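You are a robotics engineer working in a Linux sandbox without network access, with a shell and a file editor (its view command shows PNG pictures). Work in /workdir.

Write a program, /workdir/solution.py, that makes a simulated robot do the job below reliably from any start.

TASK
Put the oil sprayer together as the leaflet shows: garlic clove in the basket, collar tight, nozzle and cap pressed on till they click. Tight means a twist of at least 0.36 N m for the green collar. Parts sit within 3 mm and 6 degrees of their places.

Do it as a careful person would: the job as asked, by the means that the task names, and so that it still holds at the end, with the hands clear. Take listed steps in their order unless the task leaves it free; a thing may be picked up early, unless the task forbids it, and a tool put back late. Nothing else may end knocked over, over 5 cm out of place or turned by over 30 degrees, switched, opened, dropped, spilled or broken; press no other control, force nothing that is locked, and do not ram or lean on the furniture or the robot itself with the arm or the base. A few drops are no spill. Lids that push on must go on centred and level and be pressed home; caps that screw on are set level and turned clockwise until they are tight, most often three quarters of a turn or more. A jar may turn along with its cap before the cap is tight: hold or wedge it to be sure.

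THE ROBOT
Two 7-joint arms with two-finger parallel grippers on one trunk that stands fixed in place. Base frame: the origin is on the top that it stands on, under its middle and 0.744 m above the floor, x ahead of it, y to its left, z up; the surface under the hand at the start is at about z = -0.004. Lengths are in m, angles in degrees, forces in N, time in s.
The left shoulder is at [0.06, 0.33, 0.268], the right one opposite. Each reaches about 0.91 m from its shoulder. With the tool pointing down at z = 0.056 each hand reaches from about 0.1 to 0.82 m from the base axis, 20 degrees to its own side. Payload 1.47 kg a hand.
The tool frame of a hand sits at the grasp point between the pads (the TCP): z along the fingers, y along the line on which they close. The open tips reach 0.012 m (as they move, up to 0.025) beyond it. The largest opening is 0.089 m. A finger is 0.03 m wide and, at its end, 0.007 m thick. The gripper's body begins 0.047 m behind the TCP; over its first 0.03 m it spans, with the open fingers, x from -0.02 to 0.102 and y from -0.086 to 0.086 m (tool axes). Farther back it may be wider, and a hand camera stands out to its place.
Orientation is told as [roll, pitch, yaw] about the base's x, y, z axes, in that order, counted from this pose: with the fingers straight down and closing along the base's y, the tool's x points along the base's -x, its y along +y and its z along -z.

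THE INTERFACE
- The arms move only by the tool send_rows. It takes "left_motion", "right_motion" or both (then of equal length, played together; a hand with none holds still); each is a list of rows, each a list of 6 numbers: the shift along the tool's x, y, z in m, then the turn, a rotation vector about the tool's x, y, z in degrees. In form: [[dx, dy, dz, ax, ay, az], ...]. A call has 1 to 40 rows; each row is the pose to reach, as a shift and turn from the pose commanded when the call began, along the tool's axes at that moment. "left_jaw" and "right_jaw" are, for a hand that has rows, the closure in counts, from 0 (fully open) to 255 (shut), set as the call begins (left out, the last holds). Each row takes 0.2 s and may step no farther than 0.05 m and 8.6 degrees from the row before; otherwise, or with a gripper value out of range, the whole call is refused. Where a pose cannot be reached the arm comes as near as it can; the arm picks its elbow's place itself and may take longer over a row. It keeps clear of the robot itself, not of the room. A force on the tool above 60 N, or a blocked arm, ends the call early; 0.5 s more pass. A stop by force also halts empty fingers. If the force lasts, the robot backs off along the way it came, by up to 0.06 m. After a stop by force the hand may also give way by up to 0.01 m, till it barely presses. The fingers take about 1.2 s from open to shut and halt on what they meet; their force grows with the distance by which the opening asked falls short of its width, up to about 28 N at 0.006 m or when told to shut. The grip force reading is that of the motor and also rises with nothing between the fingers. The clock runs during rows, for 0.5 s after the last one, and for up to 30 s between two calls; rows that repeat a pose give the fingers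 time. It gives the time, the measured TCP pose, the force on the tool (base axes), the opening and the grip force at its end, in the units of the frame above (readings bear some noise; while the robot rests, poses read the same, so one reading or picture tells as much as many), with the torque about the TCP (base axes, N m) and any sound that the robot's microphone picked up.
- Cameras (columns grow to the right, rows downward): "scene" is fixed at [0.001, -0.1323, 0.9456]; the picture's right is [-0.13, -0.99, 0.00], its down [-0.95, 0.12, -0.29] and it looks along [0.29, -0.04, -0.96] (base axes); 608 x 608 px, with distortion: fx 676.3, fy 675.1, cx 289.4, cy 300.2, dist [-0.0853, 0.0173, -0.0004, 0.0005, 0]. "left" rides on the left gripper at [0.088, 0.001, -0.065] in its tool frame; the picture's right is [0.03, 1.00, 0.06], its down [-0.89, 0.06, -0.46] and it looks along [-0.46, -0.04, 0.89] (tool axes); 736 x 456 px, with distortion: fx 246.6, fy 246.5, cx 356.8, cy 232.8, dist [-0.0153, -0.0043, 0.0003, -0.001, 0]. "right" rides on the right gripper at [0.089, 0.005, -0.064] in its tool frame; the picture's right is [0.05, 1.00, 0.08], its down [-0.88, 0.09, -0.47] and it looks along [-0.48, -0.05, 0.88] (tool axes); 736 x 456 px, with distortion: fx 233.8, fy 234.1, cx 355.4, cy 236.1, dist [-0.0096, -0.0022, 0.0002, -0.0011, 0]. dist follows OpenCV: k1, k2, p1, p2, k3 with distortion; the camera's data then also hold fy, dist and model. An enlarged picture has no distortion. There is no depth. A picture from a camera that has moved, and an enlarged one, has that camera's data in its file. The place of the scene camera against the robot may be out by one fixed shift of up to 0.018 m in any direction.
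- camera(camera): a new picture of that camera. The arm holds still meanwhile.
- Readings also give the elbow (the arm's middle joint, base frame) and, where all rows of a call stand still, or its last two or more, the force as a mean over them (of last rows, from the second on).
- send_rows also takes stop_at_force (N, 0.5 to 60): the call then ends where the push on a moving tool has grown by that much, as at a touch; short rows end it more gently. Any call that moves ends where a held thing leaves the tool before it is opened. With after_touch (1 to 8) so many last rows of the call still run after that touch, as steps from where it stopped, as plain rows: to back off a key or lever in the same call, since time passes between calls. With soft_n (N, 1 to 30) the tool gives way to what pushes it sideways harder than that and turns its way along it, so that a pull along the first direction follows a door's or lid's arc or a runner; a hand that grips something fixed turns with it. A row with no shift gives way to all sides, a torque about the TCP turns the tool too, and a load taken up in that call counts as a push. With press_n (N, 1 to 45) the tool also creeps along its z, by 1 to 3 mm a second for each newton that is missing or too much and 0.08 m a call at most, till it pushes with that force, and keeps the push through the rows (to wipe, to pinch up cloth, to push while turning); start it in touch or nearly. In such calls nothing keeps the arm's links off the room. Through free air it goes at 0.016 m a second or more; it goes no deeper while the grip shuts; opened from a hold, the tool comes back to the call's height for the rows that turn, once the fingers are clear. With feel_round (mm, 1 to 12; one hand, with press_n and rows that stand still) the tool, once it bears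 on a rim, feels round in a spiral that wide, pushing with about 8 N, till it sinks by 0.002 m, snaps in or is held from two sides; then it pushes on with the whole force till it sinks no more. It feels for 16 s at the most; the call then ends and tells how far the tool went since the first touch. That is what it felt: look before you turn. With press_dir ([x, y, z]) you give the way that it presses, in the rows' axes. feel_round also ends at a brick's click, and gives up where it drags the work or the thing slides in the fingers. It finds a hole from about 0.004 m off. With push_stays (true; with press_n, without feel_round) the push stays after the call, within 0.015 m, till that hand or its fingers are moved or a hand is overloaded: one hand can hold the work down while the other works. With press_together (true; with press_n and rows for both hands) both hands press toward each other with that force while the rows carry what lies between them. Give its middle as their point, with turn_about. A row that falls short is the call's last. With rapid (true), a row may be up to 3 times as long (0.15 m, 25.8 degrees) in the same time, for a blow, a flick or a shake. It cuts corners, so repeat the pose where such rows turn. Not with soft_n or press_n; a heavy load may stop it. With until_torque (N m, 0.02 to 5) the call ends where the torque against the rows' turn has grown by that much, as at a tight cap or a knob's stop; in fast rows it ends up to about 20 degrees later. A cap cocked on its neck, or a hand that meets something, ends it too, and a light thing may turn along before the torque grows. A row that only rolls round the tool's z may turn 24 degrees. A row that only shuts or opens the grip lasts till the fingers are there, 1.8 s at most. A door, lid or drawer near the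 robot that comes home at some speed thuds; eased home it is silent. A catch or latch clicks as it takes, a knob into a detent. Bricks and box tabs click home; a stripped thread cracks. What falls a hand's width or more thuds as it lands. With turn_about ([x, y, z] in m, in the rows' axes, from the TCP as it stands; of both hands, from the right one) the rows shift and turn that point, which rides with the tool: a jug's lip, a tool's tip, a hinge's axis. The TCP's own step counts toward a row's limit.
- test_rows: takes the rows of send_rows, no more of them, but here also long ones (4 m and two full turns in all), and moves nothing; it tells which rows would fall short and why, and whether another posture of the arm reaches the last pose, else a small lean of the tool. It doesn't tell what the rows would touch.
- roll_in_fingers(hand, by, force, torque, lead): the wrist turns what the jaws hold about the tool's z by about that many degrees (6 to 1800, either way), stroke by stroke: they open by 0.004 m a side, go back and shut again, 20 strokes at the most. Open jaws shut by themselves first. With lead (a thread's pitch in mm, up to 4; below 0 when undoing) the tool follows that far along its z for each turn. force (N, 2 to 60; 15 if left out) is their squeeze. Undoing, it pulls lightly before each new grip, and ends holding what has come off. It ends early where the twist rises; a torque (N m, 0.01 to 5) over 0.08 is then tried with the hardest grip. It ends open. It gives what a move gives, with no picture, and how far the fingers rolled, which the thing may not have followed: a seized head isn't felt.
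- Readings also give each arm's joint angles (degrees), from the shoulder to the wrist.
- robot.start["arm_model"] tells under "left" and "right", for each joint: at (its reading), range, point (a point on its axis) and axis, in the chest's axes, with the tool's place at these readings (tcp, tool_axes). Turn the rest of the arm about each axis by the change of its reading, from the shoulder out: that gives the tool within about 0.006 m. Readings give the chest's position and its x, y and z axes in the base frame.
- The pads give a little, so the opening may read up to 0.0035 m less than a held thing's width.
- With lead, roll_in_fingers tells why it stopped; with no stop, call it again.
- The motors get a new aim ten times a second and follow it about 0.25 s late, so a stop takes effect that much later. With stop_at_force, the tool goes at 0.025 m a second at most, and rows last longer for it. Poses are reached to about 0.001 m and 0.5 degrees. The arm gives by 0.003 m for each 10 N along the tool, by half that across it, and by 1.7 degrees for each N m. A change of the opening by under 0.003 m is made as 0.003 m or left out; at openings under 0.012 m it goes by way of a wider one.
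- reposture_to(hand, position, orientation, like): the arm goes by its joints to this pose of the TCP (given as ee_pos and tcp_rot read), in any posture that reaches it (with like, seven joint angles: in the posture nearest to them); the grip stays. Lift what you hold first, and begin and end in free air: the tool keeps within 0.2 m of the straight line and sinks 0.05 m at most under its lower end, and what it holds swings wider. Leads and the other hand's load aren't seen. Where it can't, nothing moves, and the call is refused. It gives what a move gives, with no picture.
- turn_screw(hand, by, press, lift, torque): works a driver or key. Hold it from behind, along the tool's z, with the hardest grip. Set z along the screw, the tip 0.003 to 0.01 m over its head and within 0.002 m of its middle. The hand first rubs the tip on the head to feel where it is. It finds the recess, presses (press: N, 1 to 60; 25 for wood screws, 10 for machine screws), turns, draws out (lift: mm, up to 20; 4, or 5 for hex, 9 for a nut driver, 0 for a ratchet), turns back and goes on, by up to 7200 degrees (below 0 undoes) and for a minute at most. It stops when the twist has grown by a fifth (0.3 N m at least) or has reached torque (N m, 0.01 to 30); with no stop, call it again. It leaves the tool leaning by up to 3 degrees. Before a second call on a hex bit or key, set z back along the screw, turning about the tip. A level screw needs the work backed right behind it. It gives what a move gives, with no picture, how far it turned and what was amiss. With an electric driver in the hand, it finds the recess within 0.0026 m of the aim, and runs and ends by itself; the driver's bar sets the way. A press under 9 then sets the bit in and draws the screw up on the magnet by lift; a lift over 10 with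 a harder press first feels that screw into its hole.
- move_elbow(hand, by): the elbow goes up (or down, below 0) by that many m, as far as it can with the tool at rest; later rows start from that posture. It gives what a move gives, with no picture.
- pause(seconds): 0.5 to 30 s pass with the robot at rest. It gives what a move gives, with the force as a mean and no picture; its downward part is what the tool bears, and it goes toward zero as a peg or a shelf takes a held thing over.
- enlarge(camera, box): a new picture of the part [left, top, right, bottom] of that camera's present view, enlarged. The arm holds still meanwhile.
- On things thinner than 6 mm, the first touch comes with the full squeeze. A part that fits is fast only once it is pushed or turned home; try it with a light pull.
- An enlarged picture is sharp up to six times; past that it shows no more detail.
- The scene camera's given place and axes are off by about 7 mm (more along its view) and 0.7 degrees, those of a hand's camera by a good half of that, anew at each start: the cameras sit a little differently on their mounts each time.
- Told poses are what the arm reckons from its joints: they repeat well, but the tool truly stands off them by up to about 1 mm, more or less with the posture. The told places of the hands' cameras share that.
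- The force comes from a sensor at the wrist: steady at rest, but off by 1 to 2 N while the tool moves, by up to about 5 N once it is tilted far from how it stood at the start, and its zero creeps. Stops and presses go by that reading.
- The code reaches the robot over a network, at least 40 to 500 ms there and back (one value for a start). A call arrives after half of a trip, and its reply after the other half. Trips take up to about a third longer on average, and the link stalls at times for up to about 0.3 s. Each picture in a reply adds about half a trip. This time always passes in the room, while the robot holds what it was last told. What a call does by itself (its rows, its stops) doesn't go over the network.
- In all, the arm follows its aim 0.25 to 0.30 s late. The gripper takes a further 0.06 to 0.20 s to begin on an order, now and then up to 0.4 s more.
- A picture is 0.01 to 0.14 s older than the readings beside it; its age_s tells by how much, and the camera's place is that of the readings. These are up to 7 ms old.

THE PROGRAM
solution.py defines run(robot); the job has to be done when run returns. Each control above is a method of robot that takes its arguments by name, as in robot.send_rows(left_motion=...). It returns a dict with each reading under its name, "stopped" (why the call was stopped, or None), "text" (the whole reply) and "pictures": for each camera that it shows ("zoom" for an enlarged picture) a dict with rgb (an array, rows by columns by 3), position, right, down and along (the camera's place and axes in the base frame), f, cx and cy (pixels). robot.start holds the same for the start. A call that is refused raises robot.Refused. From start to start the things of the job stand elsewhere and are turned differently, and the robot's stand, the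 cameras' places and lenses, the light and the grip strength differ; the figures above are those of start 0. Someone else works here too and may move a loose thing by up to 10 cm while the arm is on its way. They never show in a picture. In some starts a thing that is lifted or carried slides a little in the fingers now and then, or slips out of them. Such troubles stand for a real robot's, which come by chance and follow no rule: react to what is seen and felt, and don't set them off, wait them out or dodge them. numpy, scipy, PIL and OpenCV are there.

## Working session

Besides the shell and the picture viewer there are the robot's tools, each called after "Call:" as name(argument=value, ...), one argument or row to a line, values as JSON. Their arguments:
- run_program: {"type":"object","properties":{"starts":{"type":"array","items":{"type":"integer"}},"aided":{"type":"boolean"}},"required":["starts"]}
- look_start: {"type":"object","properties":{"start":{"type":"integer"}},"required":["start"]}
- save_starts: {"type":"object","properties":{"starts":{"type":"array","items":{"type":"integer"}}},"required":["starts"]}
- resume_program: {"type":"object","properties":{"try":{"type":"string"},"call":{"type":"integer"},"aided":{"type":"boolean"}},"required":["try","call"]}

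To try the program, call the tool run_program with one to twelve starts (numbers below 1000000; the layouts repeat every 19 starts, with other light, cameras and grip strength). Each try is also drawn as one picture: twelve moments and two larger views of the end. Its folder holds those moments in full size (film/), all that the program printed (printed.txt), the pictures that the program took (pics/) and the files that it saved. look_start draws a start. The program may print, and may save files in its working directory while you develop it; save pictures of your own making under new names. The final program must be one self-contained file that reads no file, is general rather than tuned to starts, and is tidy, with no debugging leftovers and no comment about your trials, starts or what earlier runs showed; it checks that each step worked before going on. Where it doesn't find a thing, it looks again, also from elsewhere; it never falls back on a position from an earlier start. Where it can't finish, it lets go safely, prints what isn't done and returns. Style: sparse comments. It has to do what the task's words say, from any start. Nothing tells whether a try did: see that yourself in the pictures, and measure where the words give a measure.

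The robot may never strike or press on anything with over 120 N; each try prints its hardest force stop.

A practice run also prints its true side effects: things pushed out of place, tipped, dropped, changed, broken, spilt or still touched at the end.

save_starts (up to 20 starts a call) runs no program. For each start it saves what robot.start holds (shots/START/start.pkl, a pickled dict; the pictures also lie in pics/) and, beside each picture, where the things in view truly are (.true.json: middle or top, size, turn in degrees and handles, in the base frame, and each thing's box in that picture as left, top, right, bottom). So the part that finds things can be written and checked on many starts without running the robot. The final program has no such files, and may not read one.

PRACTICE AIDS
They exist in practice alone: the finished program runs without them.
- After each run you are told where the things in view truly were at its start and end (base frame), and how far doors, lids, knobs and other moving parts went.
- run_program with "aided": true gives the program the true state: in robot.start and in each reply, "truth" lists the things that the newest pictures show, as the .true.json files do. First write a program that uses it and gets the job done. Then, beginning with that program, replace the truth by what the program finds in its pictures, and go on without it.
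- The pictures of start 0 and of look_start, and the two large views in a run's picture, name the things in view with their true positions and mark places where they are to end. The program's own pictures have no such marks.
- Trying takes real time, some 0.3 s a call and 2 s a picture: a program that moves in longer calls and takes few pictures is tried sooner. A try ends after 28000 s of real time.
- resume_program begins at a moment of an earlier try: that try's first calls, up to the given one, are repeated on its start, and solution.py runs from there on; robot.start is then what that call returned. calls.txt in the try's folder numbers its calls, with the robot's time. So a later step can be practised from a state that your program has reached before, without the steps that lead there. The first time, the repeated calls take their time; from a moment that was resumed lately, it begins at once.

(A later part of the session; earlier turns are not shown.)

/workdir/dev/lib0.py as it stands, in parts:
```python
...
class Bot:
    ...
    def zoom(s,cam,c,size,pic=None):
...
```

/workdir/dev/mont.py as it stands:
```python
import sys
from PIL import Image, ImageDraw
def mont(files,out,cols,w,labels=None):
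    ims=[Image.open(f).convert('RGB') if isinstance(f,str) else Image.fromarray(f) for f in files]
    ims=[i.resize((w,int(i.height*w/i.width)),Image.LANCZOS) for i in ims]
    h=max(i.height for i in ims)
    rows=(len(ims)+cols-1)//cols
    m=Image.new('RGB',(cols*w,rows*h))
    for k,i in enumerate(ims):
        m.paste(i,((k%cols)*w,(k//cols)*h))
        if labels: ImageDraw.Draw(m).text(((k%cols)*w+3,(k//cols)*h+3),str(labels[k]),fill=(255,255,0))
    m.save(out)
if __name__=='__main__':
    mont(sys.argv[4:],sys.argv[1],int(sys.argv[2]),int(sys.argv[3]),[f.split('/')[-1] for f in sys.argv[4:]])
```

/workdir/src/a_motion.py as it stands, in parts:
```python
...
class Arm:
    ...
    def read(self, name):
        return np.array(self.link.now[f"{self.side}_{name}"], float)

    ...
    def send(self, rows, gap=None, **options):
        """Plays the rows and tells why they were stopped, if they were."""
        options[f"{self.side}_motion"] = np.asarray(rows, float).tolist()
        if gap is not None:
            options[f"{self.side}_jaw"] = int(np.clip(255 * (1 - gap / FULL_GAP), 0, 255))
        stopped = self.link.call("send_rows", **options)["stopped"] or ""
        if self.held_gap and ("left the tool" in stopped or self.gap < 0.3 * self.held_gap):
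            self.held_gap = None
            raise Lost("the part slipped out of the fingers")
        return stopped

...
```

```bash
cd /workdir; for s in 9 10 11 12 13 14 15 16 17 18 19 22; do echo == $s; cut -c1-150 runs/016_start$s/printed.txt | grep 'FAILED\|MOVED\|TILT\|DONE\|^hold\|screwed\|push\|^{\|HOLD' | sed 's/asked; the commanded pose is now the measured one//'; done; echo;  grep -A22 '^stroke' runs/016_start22/printed.txt | grep -v '^left_\|^right_\|^chest' | cut -c1-330;  grep '^check' runs/016_start{22,10,17,9}/printed.txt | cut -c1-190; grep -h roll_in runs/016_start*/log.txt | cut -c1-30 | tr '\n' ' '
```

```text
== 9
hold 0.0077 25.0 -85 [ 22.  87.  67.  78. 131.  25. 150.]
screwed 0 0  [-0.01  0.17  0.03] [  0.       0.     107.7391] 673
FAILED 146 Failed('the left hand fell short of its goal') collar [ 0.3278 -0.4138  0.2502]
== 10
hold 0.0226 25.0 -85 [  3.  67.  56. 120. 137.  47. 150.]
screwed 1 0   [ 0.    0.   -0.05] [  0.       0.     107.4643] 878
nozzle push ['snap'] [-0.5 -0.6  7.5] [1.     1.     1.0949] [-0.3 -0.5 20.4]
MOVED after hover cap [ 0.233 -0.345 -0.004] [ 0.301 -0.332 -0.004]
cap push ['snap'] [-1.8 -1.4 15.3] [ 1.      0.     -0.2373] [-0.1  0.1 21.9]
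DONE 1047.6328427791595
== 11
hold 0.0277 25.0 -85 [ 16.  68.  54. 110. 144.  47. 150.]
screwed 0 0   [-0.02 -0.14 -0.05] [  1.0351   1.0351 107.6491] 677
nozzle push [] [-0.3  1.  22.2] [0.     0.     3.5966] [0.7 0.1 9.2]
cap push [] [ 1.   0.5 16.2] [0.     0.     0.5085] [-3.8  0.4  9.9]
DONE 930.653459072113
== 12
TILTED {'name': 'blue seal', 'centre': [0.366, -0.326, 0.136], 'size': [0.043, 0.043, 0.011], 'yaw': -121.0, 'tilt': 3, 'foot_top_z': [0.129, 0.142]}
hold 0.0114 25.0 -75 [ 14.  67.  53. 103. 149.  46. 150.]
screwed 0 0  [-0.22 -0.05  0.01] [  0.       0.     108.4065] 694
FAILED 148 Failed('the right hand fell short of its goal') nozzle [ 0.3464 -0.3555  0.2463]
== 13
hold 0.0291 25.0 -85 [ 16.  57.  50. 127. 149.  60. 150.]
screwed 0 0  [-0.11 -0.05 -0.02] [  0.9752   0.     108.2479] 632
FAILED 140 Failed('the left hand met something on its way') collar [ 0.2147 -0.2719  0.1589]
== 14
hold 0.028 25.0 -80 [ -0.  51.  51. 143. 144.  66. 150.]
screwed 0 0  [0.08 0.05 0.03] [  0.     0.   109.15] 737
FAILED 153 Failed('the right hand fell short of its goal') nozzle [ 0.2449 -0.1764  0.2502]
== 15
TILTED {'name': 'blue seal', 'centre': [0.304, -0.407, 0.116], 'size': [0.039, 0.039, 0.01], 'yaw': -67.0, 'tilt': 3, 'foot_top_z': [0.11, 0.122]}
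hold 0.0241 25.0 -85 [ 23.  82.  61.  84. 137.  32. 150.]
screwed 0 0   [-0.04 -0.07 -0.05] [ -1.0536   1.0536 106.4107] 644
FAILED 144 Failed('the right hand fell short of its goal') nozzle [ 0.3353 -0.4501  0.2433]
== 16
TILTED {'name': 'infuser basket', 'centre': [0.27, -0.215, 0.179], 'size': [0.042, 0.042, 0.109], 'yaw': 90.0, 'tilt': 4, 'foot_top_z': [0.122, 0.236]
FAILED 71 Lost('the part slipped out of the fingers') seal [ 0.3248 -0.3333  0.0813]
{'name': 'blue seal', 'centre': [0.323, -0.328, 0.005], 'size': [0.042, 0.042, 0.011], 'yaw': -111.0, 'tilt': 0, 'foot_top_z': [-0.001, 0.01]}
== 17
hold 0.0259 22.06688195552283 -70 [  1.  47.  48. 148. 153.  76. 150.]
screwed 0 0   [0.15 0.02 0.09] [ -1.   0. 108.] 674
nozzle push ['snap'] [-0.6  0.1 30. ] [ 1.   1.  -0.4] [ 0.7  0.2 20.7]
cap push ['snap'] [-1.7 -2.2 10.3] [0. 1. 0.] [-0.4  0.6 17.4]
DONE 901.0130136013031
== 18
NO HOLD
DONE 295.283371925354
== 19
FAILED 81 Failed('the right hand fell short of its goal') seal [ 0.2485 -0.0147  0.2112]
== 22
hold 0.0307 25.0 -85 [  6.  58.  52. 131. 142.  58. 150.]
screwed 0 0   [-0.04 -0.04 -0.02] [  0.       0.     108.3455] 632
nozzle push ['snap'] [-0.4  0.7  8.8] [1.     0.     0.5932] [-0.1 -0.1 20.8]
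cap push ['snap'] [-0.8 -1.2 17.8] [0.     0.     1.0169] [ 0.4  0.6 18.1]
DONE 805.2228112220764

stroke -30 -121.90725229133139 True
clock: 262.6
fingers rolled: 973.0
strokes: 8
stopped: the twist at the wrist rose to the torque asked for
check 73.0 265.8 r [235.7 -235.9 130.2] [0.1 -0.5 120.7] F[0.3 0.3 0.1] T[-0.04 -0.06 -0.01] g48.2 q[9 -59 22 174 21 64 70] row 4 (right hand): the torque grew by the amount asked 
check 71.0 267.1 r [235.4 -235.9 130.2] [0.2 -0.5 119.5] F[0.1 0.3 0.0] T[-0.04 -0.04 -0.02] g48.2 q[8 -59 22 174 22 64 71] row 4 (right hand): the torque grew by the amount asked 
screwed 0 0  asked; the commanded pose is now the measured one [-0.04 -0.04 -0.02] [  0.       0.     108.3455] 632
nozzle option 0 0.0243 [ 0.388  -0.398   0.0247] -60 0 False
nozzle grip 0.0148 [ 0.2 -0.1 21. ]
nozzle lift [ 0.2 -0.3 19.9] 0
nozzle over [-0.  -0.6 21. ] 0
nozzle down row's line, as far along as the tool got [1.     0.     8.5932] [-0.2 -0.1 20.4] 0
nozzle push ['snap'] [-0.4  0.7  8.8] [1.     0.     0.5932] [-0.1 -0.1 20.8]
nozzle after [1.     0.     0.5932] 1 [1. 1. 0.] 736
cap option 0 0.04 [ 0.249 -0.448  0.033] 165 0 True
cap grip 0.0389 [ 0.3  0.1 18.1]
cap lift [-0.1  0.4 18.1] 0
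cap over [-0.   0.7 18.3] 0
cap down row's line, as far along as the tool got [0.     0.     2.0169] [ 0.4  0.8 18.6] 0
cap push ['snap'] [-0.8 -1.2 17.8] [0.     0.     1.0169] [ 0.4  0.6 18.1]
cap after [-2.      0.      1.0169] 0 [-2.  0.  0.] 805
DONE 805.2228112220764
                                                                                                                                                                                                                                                                                                                                          
runs/016_start22/printed.txt:check 73.0 265.8 r [235.7 -235.9 130.2] [0.1 -0.5 120.7] F[0.3 0.3 0.1] T[-0.04 -0.06 -0.01] g48.2 q[9 -59 22 174 21 64 70] row 4 (right hand): the torque grew b
runs/016_start22/printed.txt:check 71.0 267.1 r [235.4 -235.9 130.2] [0.2 -0.5 119.5] F[0.1 0.3 0.0] T[-0.04 -0.04 -0.02] g48.2 q[8 -59 22 174 22 64 71] row 4 (right hand): the torque grew b
runs/016_start10/printed.txt:check 96.0 294.6 r [286.8 -262.4 129.4] [-0.8 0.3 163.9] F[0.6 -0.2 0.5] T[-0.01 0.03 -0.16] g49.3 q[10 -44 8 170 7 53 27] row 4 (right hand): the torque grew by
runs/016_start10/printed.txt:check 95.0 296.3 r [286.6 -262.1 129.3] [-0.7 0.4 162.5] F[0.5 -0.3 0.5] T[0.00 0.00 -0.05] g49.3 q[9 -44 8 170 7 53 28] row 4 (right hand): the torque grew by t
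runs/016_start17/printed.txt:check -71.0 277.0 r [279.4 -149.6 140.0] [0.2 0.1 148.1] F[0.1 -0.2 0.6] T[0.02 -0.02 0.03] g51.5 q[16 -33 24 160 16 52 58] row 4 (right hand): the torque grew b
runs/016_start17/printed.txt:check -72.0 278.4 r [279.0 -149.5 140.0] [0.1 0.1 147.1] F[0.4 -0.5 0.5] T[0.15 0.02 0.09] g51.5 q[16 -33 24 160 16 52 59] row 4 (right hand): the torque grew by
runs/016_start9/printed.txt:check -135.0 256.8 r [327.5 -414.1 131.4] [-0.1 0.1 -55.1] F[-1.0 0.0 0.9] T[-0.11 0.13 0.03] g50.0 q[-80 -60 61 157 52 73 175]  
runs/016_start9/printed.txt:check -150.0 260.5 r [327.5 -414.1 131.3] [0.0 0.1 -70.0] F[-0.8 -0.1 0.0] T[-0.01 0.17 0.03] g50.0 q[-99 -95 66 154 70 105 175]  
132 (328.3) roll_in_fingers 25 133 (219.6) roll_in_fingers 29 128 (387.5) roll_in_fingers 23 135 (318.3) roll_in_fingers 28 131 (264.2) roll_in_fingers 25 140 (335.2) roll_in_fingers 31 131 (308.1) roll_in_fingers 23 131 (328.6) roll_in_fingers 27 131 (331.2) roll_in_fingers 26 135 (334.3) roll_in_fingers 25 
```

```bash
cd /workdir && c() { sed 's/right hand out of reach, approached as far as the arm can/OOR/; s/left hand out of reach, approached as far as the arm can/OOR/; s/send_rows //' | cut -c1-250; }; sed -n '33,44p;70,72p' runs/016_start16/log.txt | c; echo; tail -6 runs/016_start19/log.txt | head -4| c;  for s in 9 13; do echo $s; tail -5 runs/016_start$s/log.txt | c; done; grep -A1 roll_in runs/016_start{12,14,15}/log.txt -h | c; echo; grep nozzle runs/016_start11/log.txt | tail -22 | c
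```

```text
33 (1.3) 47.6 r [263.4 -125.2 123.2] [0.2 -0.1 -135.2] F[0.1 0.3 0.4] T[-0.05 0.01 0.02] g56.9 q[47 -27 -2 161 -1 46 2]   ('basket', [0.263, -0.125, 0.054], 88.0, 0)
34 (2.3) 49.5 r [263.4 -125.1 123.4] [0.3 -0.1 -134.8] F[0.1 0.1 0.4] T[0.00 0.00 0.02] g40.7 q[47 -27 -2 161 -1 46 1]   ('basket', [0.263, -0.125, 0.054], 88.0, 1)
35 (2.6) 51.2 r [263.4 -125.1 268.3] [0.3 -0.2 -134.8] F[0.4 0.3 0.2] T[-0.04 0.05 0.01] g40.7 q[48 -38 -2 143 -1 75 2]   ('basket', [0.263, -0.125, 0.199], 88.0, 1)
36 (1.9) 52.6 r [271.2 -215.7 268.3] [-0.2 -0.2 -134.8] F[0.3 0.1 -0.4] T[-0.02 0.04 0.01] g40.3 q[42 -50 -10 149 -7 80 -8]   ('basket', [0.269, -0.212, 0.197], 90.0, 4)
37 (1.5) enlarge  ('basket', [0.269, -0.212, 0.197], 90.0, 4)
38 (1.7) enlarge  ('basket', [0.269, -0.212, 0.197], 90.0, 4)
39 (1.0) 53.7 r [273.0 -218.4 250.0] [-0.2 0.4 -135.3] F[0.0 0.1 0.5] T[-0.02 -0.01 0.01] g40.3 q[41 -50 -10 152 -8 77 -9]   ('basket', [0.271, -0.214, 0.179], 89.0, 5)
40 (1.0) 54.5 r [273.0 -218.7 250.7] [0.3 -0.1 -135.3] F[0.1 0.2 -0.2] T[-0.03 0.00 0.01] g40.3 q[41 -50 -10 152 -8 78 -8]   ('basket', [0.271, -0.215, 0.18], 89.0, 4)
41 (1.7) 55.4 r [272.1 -218.7 250.0] [-0.2 -0.2 -134.5] F[0.2 0.3 -0.1] T[-0.05 0.02 0.00] g40.3 q[41 -50 -10 152 -8 78 -9]   ('basket', [0.27, -0.215, 0.179], 90.0, 4)
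42 (2.6) 56.7 r [273.1 -218.9 244.1] [-0.2 -0.2 -134.6] F[-0.2 0.2 0.0] T[-0.03 -0.04 0.00] g40.3 q[41 -50 -10 153 -8 77 -9] row 3 (right hand): touch  ('basket', [0.271, -0.215, 0.173], 90.0, 5)
43 (1.7) 57.9 r [273.0 -218.9 244.0] [-0.2 -0.2 -134.6] F[-0.2 0.1 0.3] T[-0.02 -0.03 0.00] g57.2 q[41 -50 -10 153 -8 77 -9]   ('basket', [0.275, -0.284, 0.091], -141.0, 166)
44 (1.7) 59.1 r [272.2 -219.2 294.2] [-0.2 -0.1 -134.6] F[0.1 0.2 0.6] T[-0.05 0.02 0.02] g57.2 q[41 -49 -9 145 -7 84 -10]   ('basket', [0.275, -0.284, 0.091], -141.0, 166)
70 (2.8) 91.0 r [327.3 -333.3 31.2] [0.1 -14.8 119.7] F[0.3 -1.0 4.4] T[-0.10 -0.07 -0.01] g40.0 q[17 -7 -25 162 15 34 39]   ('seal', [0.323, -0.328, 0.005], -111.0, 0)
71 (1.2) 91.9 r [324.8 -333.3 81.3] [0.1 -14.8 119.8] F[-0.5 0.7 0.1] T[-0.11 -0.07 -0.02] g7.2 q[13 -19 -23 161 6 46 48] row 2 (right hand): the held thing left the tool  ('seal', [0.323, -0.328, 0.005], -111.0, 0)
72 (2.7) pause 94.5 r [324.5 -332.9 81.3] [0.2 -14.9 119.8] F[0.0 0.5 0.2] T[-0.07 -0.01 -0.01] g0.0 q[13 -19 -23 161 6 46 48]   ('seal', [0.323, -0.328, 0.005], -111.0, 0)

76 (4.7) 122.4 r [249.9 -310.4 23.5] [0.0 0.0 44.8] F[-0.1 -0.1 -0.2] T[0.03 -0.03 0.00] g39.6 q[107 -20 -86 160 135 -29 18]   ('seal', [0.25, -0.31, 0.003], -91.0, 1)
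77 (2.8) 124.5 r [250.2 -309.5 210.9] [0.0 -0.1 44.8] F[0.0 0.3 0.1] T[-0.03 -0.02 -0.01] g39.6 q[80 -44 -44 146 149 -71 11]   ('seal', [0.25, -0.309, 0.19], -91.0, 1)
78 (4.6) 127.5 r [247.6 -17.6 209.2] [0.1 -0.3 44.8] F[-0.1 -0.3 -0.3] T[0.04 -0.03 0.00] g39.6 q[175 -38 -90 112 140 -73 55]  {'OOR': 'row 10 (row 10: joint 1 at its end (1 is at the shoulder); short by 0.01 m and 0.0 degrees)'} ('seal', [0.248, -0.
79 (2.0) 128.4 r [247.7 -15.0 210.3] [0.1 -0.8 44.8] F[-0.1 -0.3 -0.1] T[0.05 -0.01 -0.01] g39.6 q[176 -37 -90 112 140 -72 55]  {'OOR': 'row 1 (row 1: joint 1 at its end (1 is at the shoulder); short by 0.009 m and 1.0 degrees)'} ('seal', [0.248, -0.
9
142 (3.2) 264.7 l [327.3 -404.3 75.8] [5.7 89.6 100.6] F[0.1 -0.1 -0.1] T[-0.03 0.00 -0.01] g88.7 q[23 85 65 78 131 26 152]   ('collar', [0.328, -0.414, 0.114], -150.0, 0)
143 (1.9) 266.4 l [327.1 -403.8 209.7] [5.9 89.5 100.8] F[1.0 -0.5 -0.5] T[-0.03 0.09 -0.08] g88.7 q[19 76 74 81 148 17 141]   ('collar', [0.328, -0.414, 0.114], -150.0, 0)
144 (1.8) 268.5 l [324.9 -199.0 247.9] [32.5 89.6 125.6] F[0.1 -0.3 -0.1] T[-0.01 -0.01 -0.01] g88.7 q[-24 71 88 124 148 16 139]  {'OOR': 'row 7 (row 7: the arm would meet the other arm; short by 0.022 m and 0.0 degrees)'} ('collar', [0.328, -0.414, 
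145 (0.9) 269.3 l [324.6 -199.3 247.7] [38.0 89.6 131.0] F[-0.1 -0.3 -0.1] T[-0.02 -0.01 0.01] g88.7 q[-24 71 88 124 148 16 139]  {'OOR': 'row 1 (row 1: the arm would meet the other arm; short by 0.032 m and 0.0 degrees)'} ('collar', [0.328, -0.414, 
146 (0.9) 270.1 l [324.7 -199.3 247.7] [36.9 89.6 129.9] F[0.1 -0.4 -0.1] T[-0.02 -0.01 -0.01] g88.7 q[-24 71 88 124 148 16 139]  {'OOR': 'row 1 (row 1: the arm would meet the other arm; short by 0.032 m and 0.0 degrees)'} ('collar', [0.328, -0.414, 
13
136 (3.5) 266.0 r [209.6 -272.8 146.1] [-0.6 -0.3 39.1] F[-0.1 0.4 -0.2] T[-0.06 -0.04 -0.01] g69.5 q[93 -45 -44 160 145 -62 38]  {'OOR': "row 1 (row 1: the arm would meet the robot's body; short by 0.019 m and 0.0 degrees)"} ('collar', [0.21, -0.273
137 (1.3) enlarge  ('collar', [0.21, -0.273, 0.12], -75.0, 0)
138 (3.5) 267.6 l [208.8 -263.3 80.2] [7.5 89.6 102.5] F[1.4 -0.3 -0.1] T[0.03 0.02 -0.20] g88.9 q[6 71 59 125 146 52 137]   ('collar', [0.21, -0.273, 0.12], -75.0, 0)
139 (2.6) 269.7 l [212.3 -256.3 187.2] [-96.1 88.3 -1.3] F[-0.6 6.3 -29.6] T[-1.37 -1.21 -0.34] g88.9 q[-3 58 73 131 157 45 137]   ('collar', [0.21, -0.273, 0.12], -75.0, 0)
140 (1.3) 271.0 l [215.6 -256.6 190.1] [-51.8 88.7 43.7] F[0.3 -0.2 -0.1] T[0.03 0.01 -0.10] g88.9 q[-3 57 74 131 159 44 137] row 1 (left hand): the arm was blocked (hand on the other arm)  ('collar', [0.21, -0.273, 0.12], -75.0, 0)
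135 (318.3) roll_in_fingers 283.3 r [365.5 -326.6 145.0] [0.0 0.0 -20.6] F[0.0 0.1 0.3] T[0.00 0.02 0.01] g67.3 q[-47 -37 47 155 32 57 176]  {'fingers rolled': '1080.0', 'strokes': '7'} ('collar', [0.365, -0.326, 0.129], -83.0, 0)
136 (13.6) 285.4 r [365.6 -326.4 145.1] [0.0 0.0 -20.6] F[0.1 0.4 0.4] T[-0.02 0.04 -0.01] g53.7 q[-47 -37 47 155 32 57 176]   ('collar', [0.365, -0.326, 0.129], -83.0, 0)
--
140 (335.2) roll_in_fingers 312.3 r [244.9 -175.3 141.0] [-0.1 -0.1 15.0] F[-0.3 -0.5 -0.3] T[0.07 -0.05 0.00] g66.0 q[-8 -60 48 164 43 72 169]  {'fingers rolled': '1040.0', 'strokes': '7'} ('collar', [0.246, -0.175, 0.125], -54.0, 0)
141 (10.9) 314.6 r [244.7 -175.3 141.2] [-0.1 0.1 15.0] F[-0.6 -1.2 2.4] T[0.05 -0.04 0.00] g52.8 q[-8 -60 48 164 43 72 169]   ('collar', [0.245, -0.175, 0.125], -54.0, 0)
--
131 (308.1) roll_in_fingers 238.4 r [301.9 -408.0 126.2] [-0.3 -0.5 -50.8] F[-0.5 -0.3 0.4] T[0.02 -0.09 0.01] g73.2 q[-70 -58 54 164 47 68 175]  {'fingers rolled': '1100.0', 'strokes': '7'} ('collar', [0.302, -0.408, 0.109], 12.0, 0)
132 (14.7) 240.6 r [301.6 -408.2 126.3] [-0.4 -0.5 -50.8] F[-0.9 0.1 0.6] T[-0.07 -0.11 -0.01] g48.8 q[-70 -58 54 164 47 68 175]   ('collar', [0.302, -0.407, 0.109], 12.0, 0)

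149 (4.7) 263.8 r [266.4 -327.7 180.9] [0.1 -0.1 -134.9] F[-1.1 0.1 -0.1] T[-0.02 -0.16 -0.01] g15.2 q[13 -58 -12 167 -10 71 -34]   ('nozzle', [0.267, -0.327, 0.16], -169.0, 0)
150 (3.2) 264.6 r [266.2 -327.7 180.8] [-0.2 0.3 -135.4] F[-1.2 0.3 0.0] T[-0.04 -0.17 0.00] g15.2 q[13 -59 -12 167 -10 71 -34]   ('nozzle', [0.266, -0.327, 0.16], -169.0, 0)
151 (7.7) 265.9 r [266.5 -327.5 175.6] [0.1 -0.1 -134.9] F[-1.9 0.2 1.7] T[0.02 -0.11 -0.01] g15.2 q[13 -58 -12 168 -11 70 -34] row 3 (right hand): touch  ('nozzle', [0.267, -0.327, 0.155], -169.0, 0)
152 (4.7) 266.6 r [266.0 -327.3 175.1] [0.2 0.0 -134.9] F[-1.1 -0.2 3.2] T[0.02 -0.13 -0.01] g15.2 q[13 -58 -12 168 -11 70 -34]   ('nozzle', [0.266, -0.327, 0.155], -169.0, 0)
153 (4.3) 267.4 r [266.6 -327.6 174.3] [0.0 0.5 -135.4] F[-2.9 -0.2 7.1] T[0.00 -0.11 -0.01] g15.2 q[13 -58 -12 168 -10 70 -34]   ('nozzle', [0.267, -0.327, 0.154], -169.0, 0)
154 (4.5) 268.2 r [266.7 -327.5 173.8] [0.0 -0.1 -135.0] F[-3.2 0.0 9.5] T[-0.01 -0.08 -0.01] g15.2 q[13 -58 -12 168 -11 70 -34]   ('nozzle', [0.267, -0.327, 0.153], -169.0, 0)
155 (5.0) 269.0 r [267.7 -327.4 173.8] [0.1 0.0 -135.0] F[-3.8 -0.1 13.7] T[0.00 -0.05 0.00] g15.2 q[13 -58 -12 168 -11 70 -34]   ('nozzle', [0.268, -0.327, 0.153], -169.0, 0)
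156 (5.1) 269.8 r [266.7 -327.9 173.5] [0.1 0.2 -135.0] F[-4.3 0.6 16.5] T[-0.01 -0.04 0.00] g15.2 q[13 -58 -12 168 -11 70 -35]   ('nozzle', [0.267, -0.327, 0.153], -169.0, 0)
157 (6.3) 270.7 r [267.3 -327.2 173.2] [-0.3 0.0 -135.1] F[-4.9 -0.6 19.5] T[-0.02 -0.06 -0.01] g15.2 q[13 -57 -12 168 -11 70 -35]   ('nozzle', [0.268, -0.327, 0.153], -168.0, 1)
158 (5.8) 271.5 r [266.1 -327.5 171.7] [0.4 0.1 -134.6] F[-3.9 1.4 20.3] T[0.03 -0.11 -0.01] g15.2 q[13 -58 -12 168 -11 69 -35]   ('nozzle', [0.267, -0.327, 0.152], -167.0, 1)
159 (5.7) 272.3 r [266.6 -327.7 170.8] [-0.1 0.2 -135.2] F[-3.9 2.2 21.6] T[0.05 -0.05 -0.02] g15.2 q[13 -58 -12 168 -11 69 -34]   ('nozzle', [0.267, -0.327, 0.151], -167.0, 2)
160 (5.6) 273.1 r [267.2 -327.4 168.4] [-0.1 0.2 -135.2] F[-4.1 1.8 21.8] T[0.07 -0.03 -0.03] g15.2 q[13 -58 -12 169 -11 69 -34]   ('nozzle', [0.267, -0.327, 0.151], -164.0, 5)
161 (4.6) 273.9 r [267.0 -327.1 166.3] [0.1 -0.1 -135.0] F[-2.9 2.0 21.5] T[0.01 -0.09 -0.03] g15.2 q[13 -57 -12 169 -11 68 -34]   ('nozzle', [0.267, -0.327, 0.151], -162.0, 6)
162 (5.3) 274.7 r [266.9 -327.7 165.1] [0.1 0.0 -135.0] F[-2.5 3.5 21.8] T[0.08 -0.11 -0.02] g15.2 q[13 -57 -12 169 -11 68 -34]   ('nozzle', [0.267, -0.327, 0.151], -160.0, 5)
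163 (5.1) 275.4 r [266.8 -327.3 164.8] [0.3 0.1 -135.0] F[-2.6 1.8 25.5] T[0.08 -0.07 -0.01] g15.2 q[13 -58 -12 169 -11 68 -34]   ('nozzle', [0.267, -0.327, 0.151], -160.0, 5)
164 (5.8) 276.2 r [267.1 -327.8 164.7] [-0.4 0.2 -135.0] F[-3.0 4.0 27.8] T[0.09 -0.09 0.00] g15.2 q[13 -57 -13 169 -11 68 -35]   ('nozzle', [0.267, -0.327, 0.151], -160.0, 5)
165 (5.0) 277.1 r [266.5 -327.4 160.2] [0.0 -0.3 -134.7] F[-0.3 1.0 22.2] T[0.04 -0.17 -0.02] g15.2 q[13 -57 -12 170 -11 67 -35]   ('nozzle', [0.267, -0.327, 0.151], -160.0, 4)
166 (5.6) 277.8 r [263.3 -327.5 160.7] [0.0 -0.2 -135.2] F[1.0 0.3 7.8] T[-0.01 -0.17 0.00] g15.2 q[13 -58 -12 170 -11 68 -34]   ('nozzle', [0.264, -0.327, 0.151], -160.0, 4)
167 (9.9) 279.9 r [264.1 -327.5 161.3] [0.0 -0.2 -135.2] F[-1.0 0.3 -0.1] T[-0.04 -0.15 0.00] g31.6 q[13 -58 -12 170 -11 68 -34]   ('nozzle', [0.266, -0.327, 0.152], -160.0, 3)
168 (1.0) 281.1 r [261.7 -327.4 206.4] [-0.4 -1.1 -135.2] F[-0.9 0.0 0.0] T[0.02 -0.14 0.00] g31.6 q[14 -59 -10 163 -9 77 -34]   ('nozzle', [0.266, -0.327, 0.152], -160.0, 3)
169 (0.9) 282.1 r [264.1 -327.9 211.0] [-0.2 -0.1 -135.1] F[-0.9 0.2 -0.1] T[-0.03 -0.14 -0.01] g31.6 q[14 -59 -10 162 -9 77 -35]   ('nozzle', [0.266, -0.327, 0.152], -160.0, 3)
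170 (1.2) enlarge  ('nozzle', [0.266, -0.327, 0.152], -160.0, 3)
```

```bash
cd /workdir
cat > dev/data.py <<'E'
import pickle,glob,json,os,sys,numpy as np,cv2
sys.path.insert(0,'/workdir/src')
np.set_printoptions(precision=4,suppress=True,linewidth=200)
from mont import mont
RUNS={int(d.split('start')[1]):d for d in sorted(glob.glob('/workdir/runs/01[456]_*'))}
def load(s,tags=None):
    d=RUNS[s] if isinstance(s,int) else '/workdir/runs/'+s
    shots,start,c0=pickle.load(open(d+'/out.pkl','rb')); out=[]
    for q in shots:
        if tags and not any(t in q['tag'] for t in tags): continue
        f=f"{d}/pics/{q['n']:03d}_zoom.png"
        if not os.path.exists(f): continue
        q['pic']['rgb']=cv2.imread(f)[...,::-1].copy(); out.append(q)
    return out,start,c0
E
cd dev && python3 -c "
from data import *
for s in RUNS: print(s,len(pickle.load(open(RUNS[s]+'/out.pkl','rb'))[0]),len(glob.glob(RUNS[s]+'/pics/*zoom.png')),end='; ')
S,st,c0=load(10)
print(S[0]['pic'].keys(),{k:v for k,v in S[0]['pic'].items() if k!='rgb'})
mont([q['pic']['rgb'] for q in S[:11]],'../pics/m.png',3,600,list(range(11)))
mont([q['pic']['rgb'] for q in S[11:]],'../pics/m2.png',5,380,[q['tag'] for q in S[11:]])
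"; du -sh ../runs; df -h . | tail -1
```

```text
1 37 37; 2 47 47; 3 13 13; 4 31 31; 5 13 13; 6 44 44; 7 23 23; 8 44 44; 10 49 49; 11 47 47; 12 37 37; 13 37 37; 14 37 37; 15 37 37; 16 23 23; 17 47 47; 18 44 44; 19 23 23; 22 47 47; 9 37 37; dict_keys(['position', 'right', 'down', 'along', 'f', 'cx', 'cy', 'age_s', 'rgb']) {'position': array([ 0.487 , -0.4654,  0.3681]), 'right': array([ 0.0107, -0.9992, -0.0394]), 'down': array([-0.8421, -0.0303,  0.5385]), 'along': array([-0.5392,  0.0274, -0.8417]), 'f': 395.8, 'cx': 368.0, 'cy': 287.6, 'age_s': 0.038}
506M	../runs
/dev/vda        252G  2.0G   80G   3% /
```

View /workdir/pics/m.png

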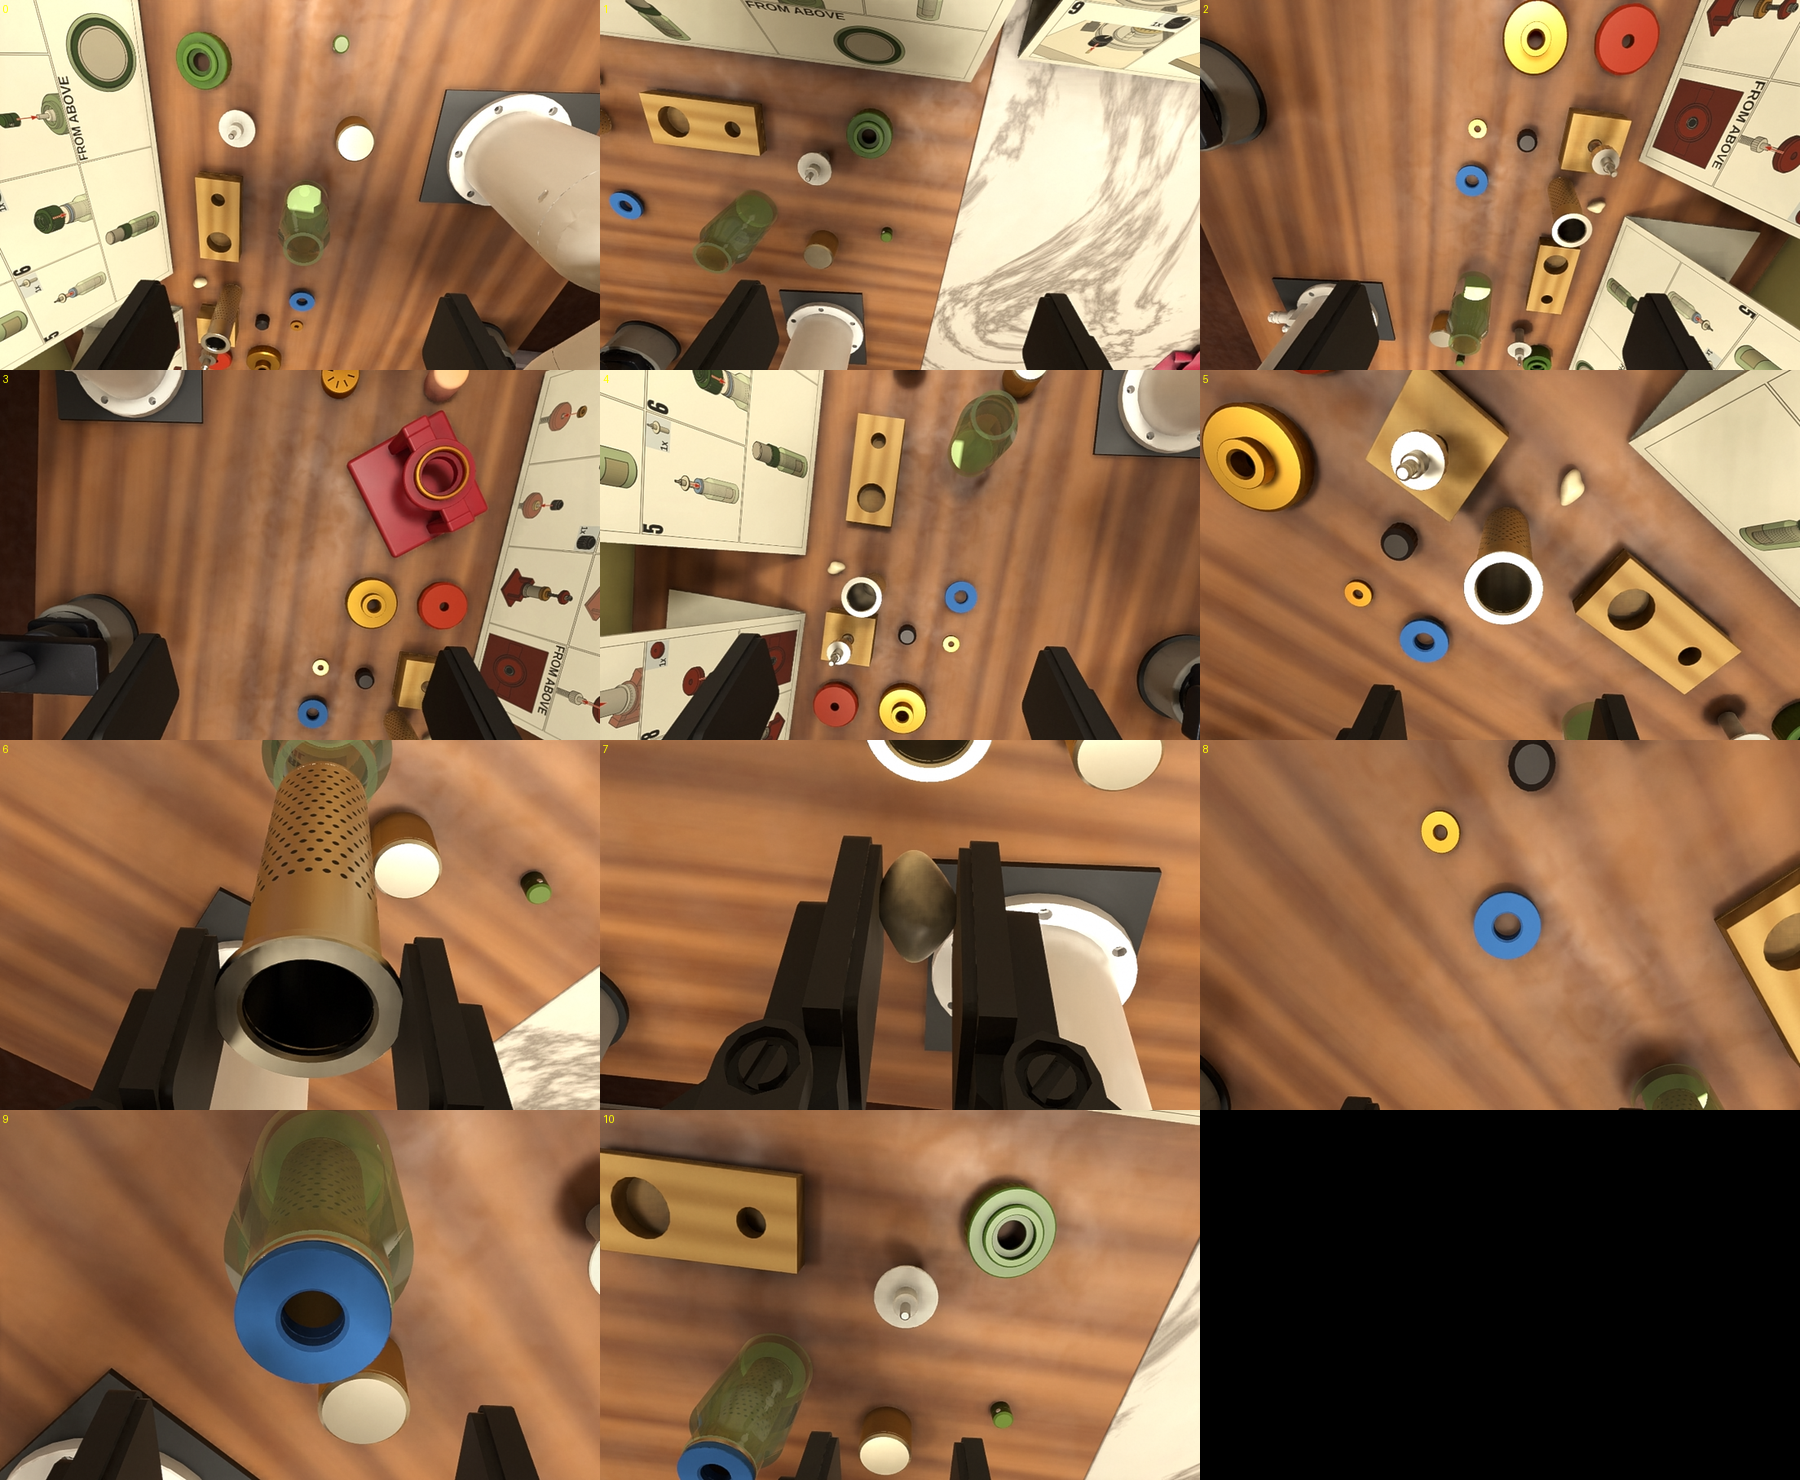

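View /workdir/pics/m2.png

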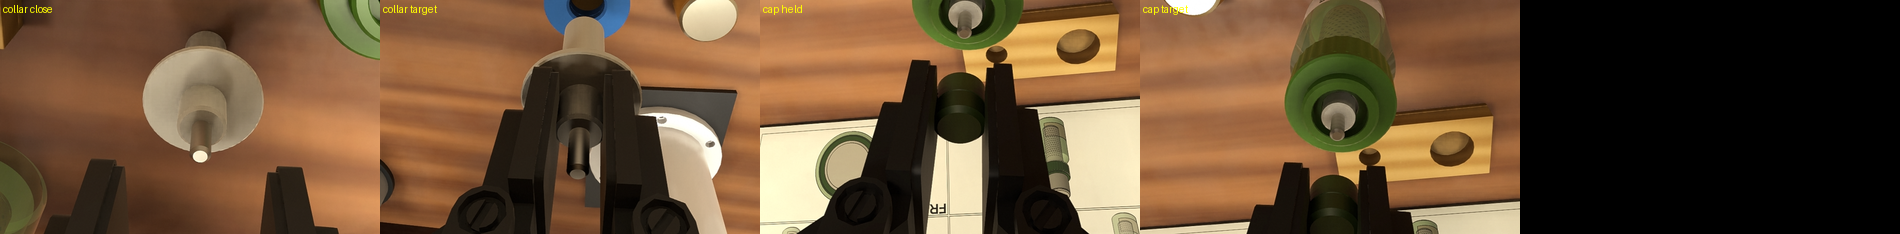

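```bash
cd /workdir && python3 - <<'E'
s=open('dev/data.py').read()
s=s.replace("    for q in shots:","    for q,f in zip(shots,sorted(glob.glob(d+'/pics/*zoom.png'))):")
s=s.replace("""        f=f"{d}/pics/{q['n']:03d}_zoom.png"
        if not os.path.exists(f): continue
""","")
open('dev/data.py','w').write(s)
E
cd dev && python3 -c "
from data import *
S,st,c0=load(17)
S=[q for q in S[11:] if 'hover' not in q['tag']]
mont([q['pic']['rgb'][:,110:626] for q in S],'../pics/m2.png',6,330,[q['tag'] for q in S])
"
```

```text
(no output)
```

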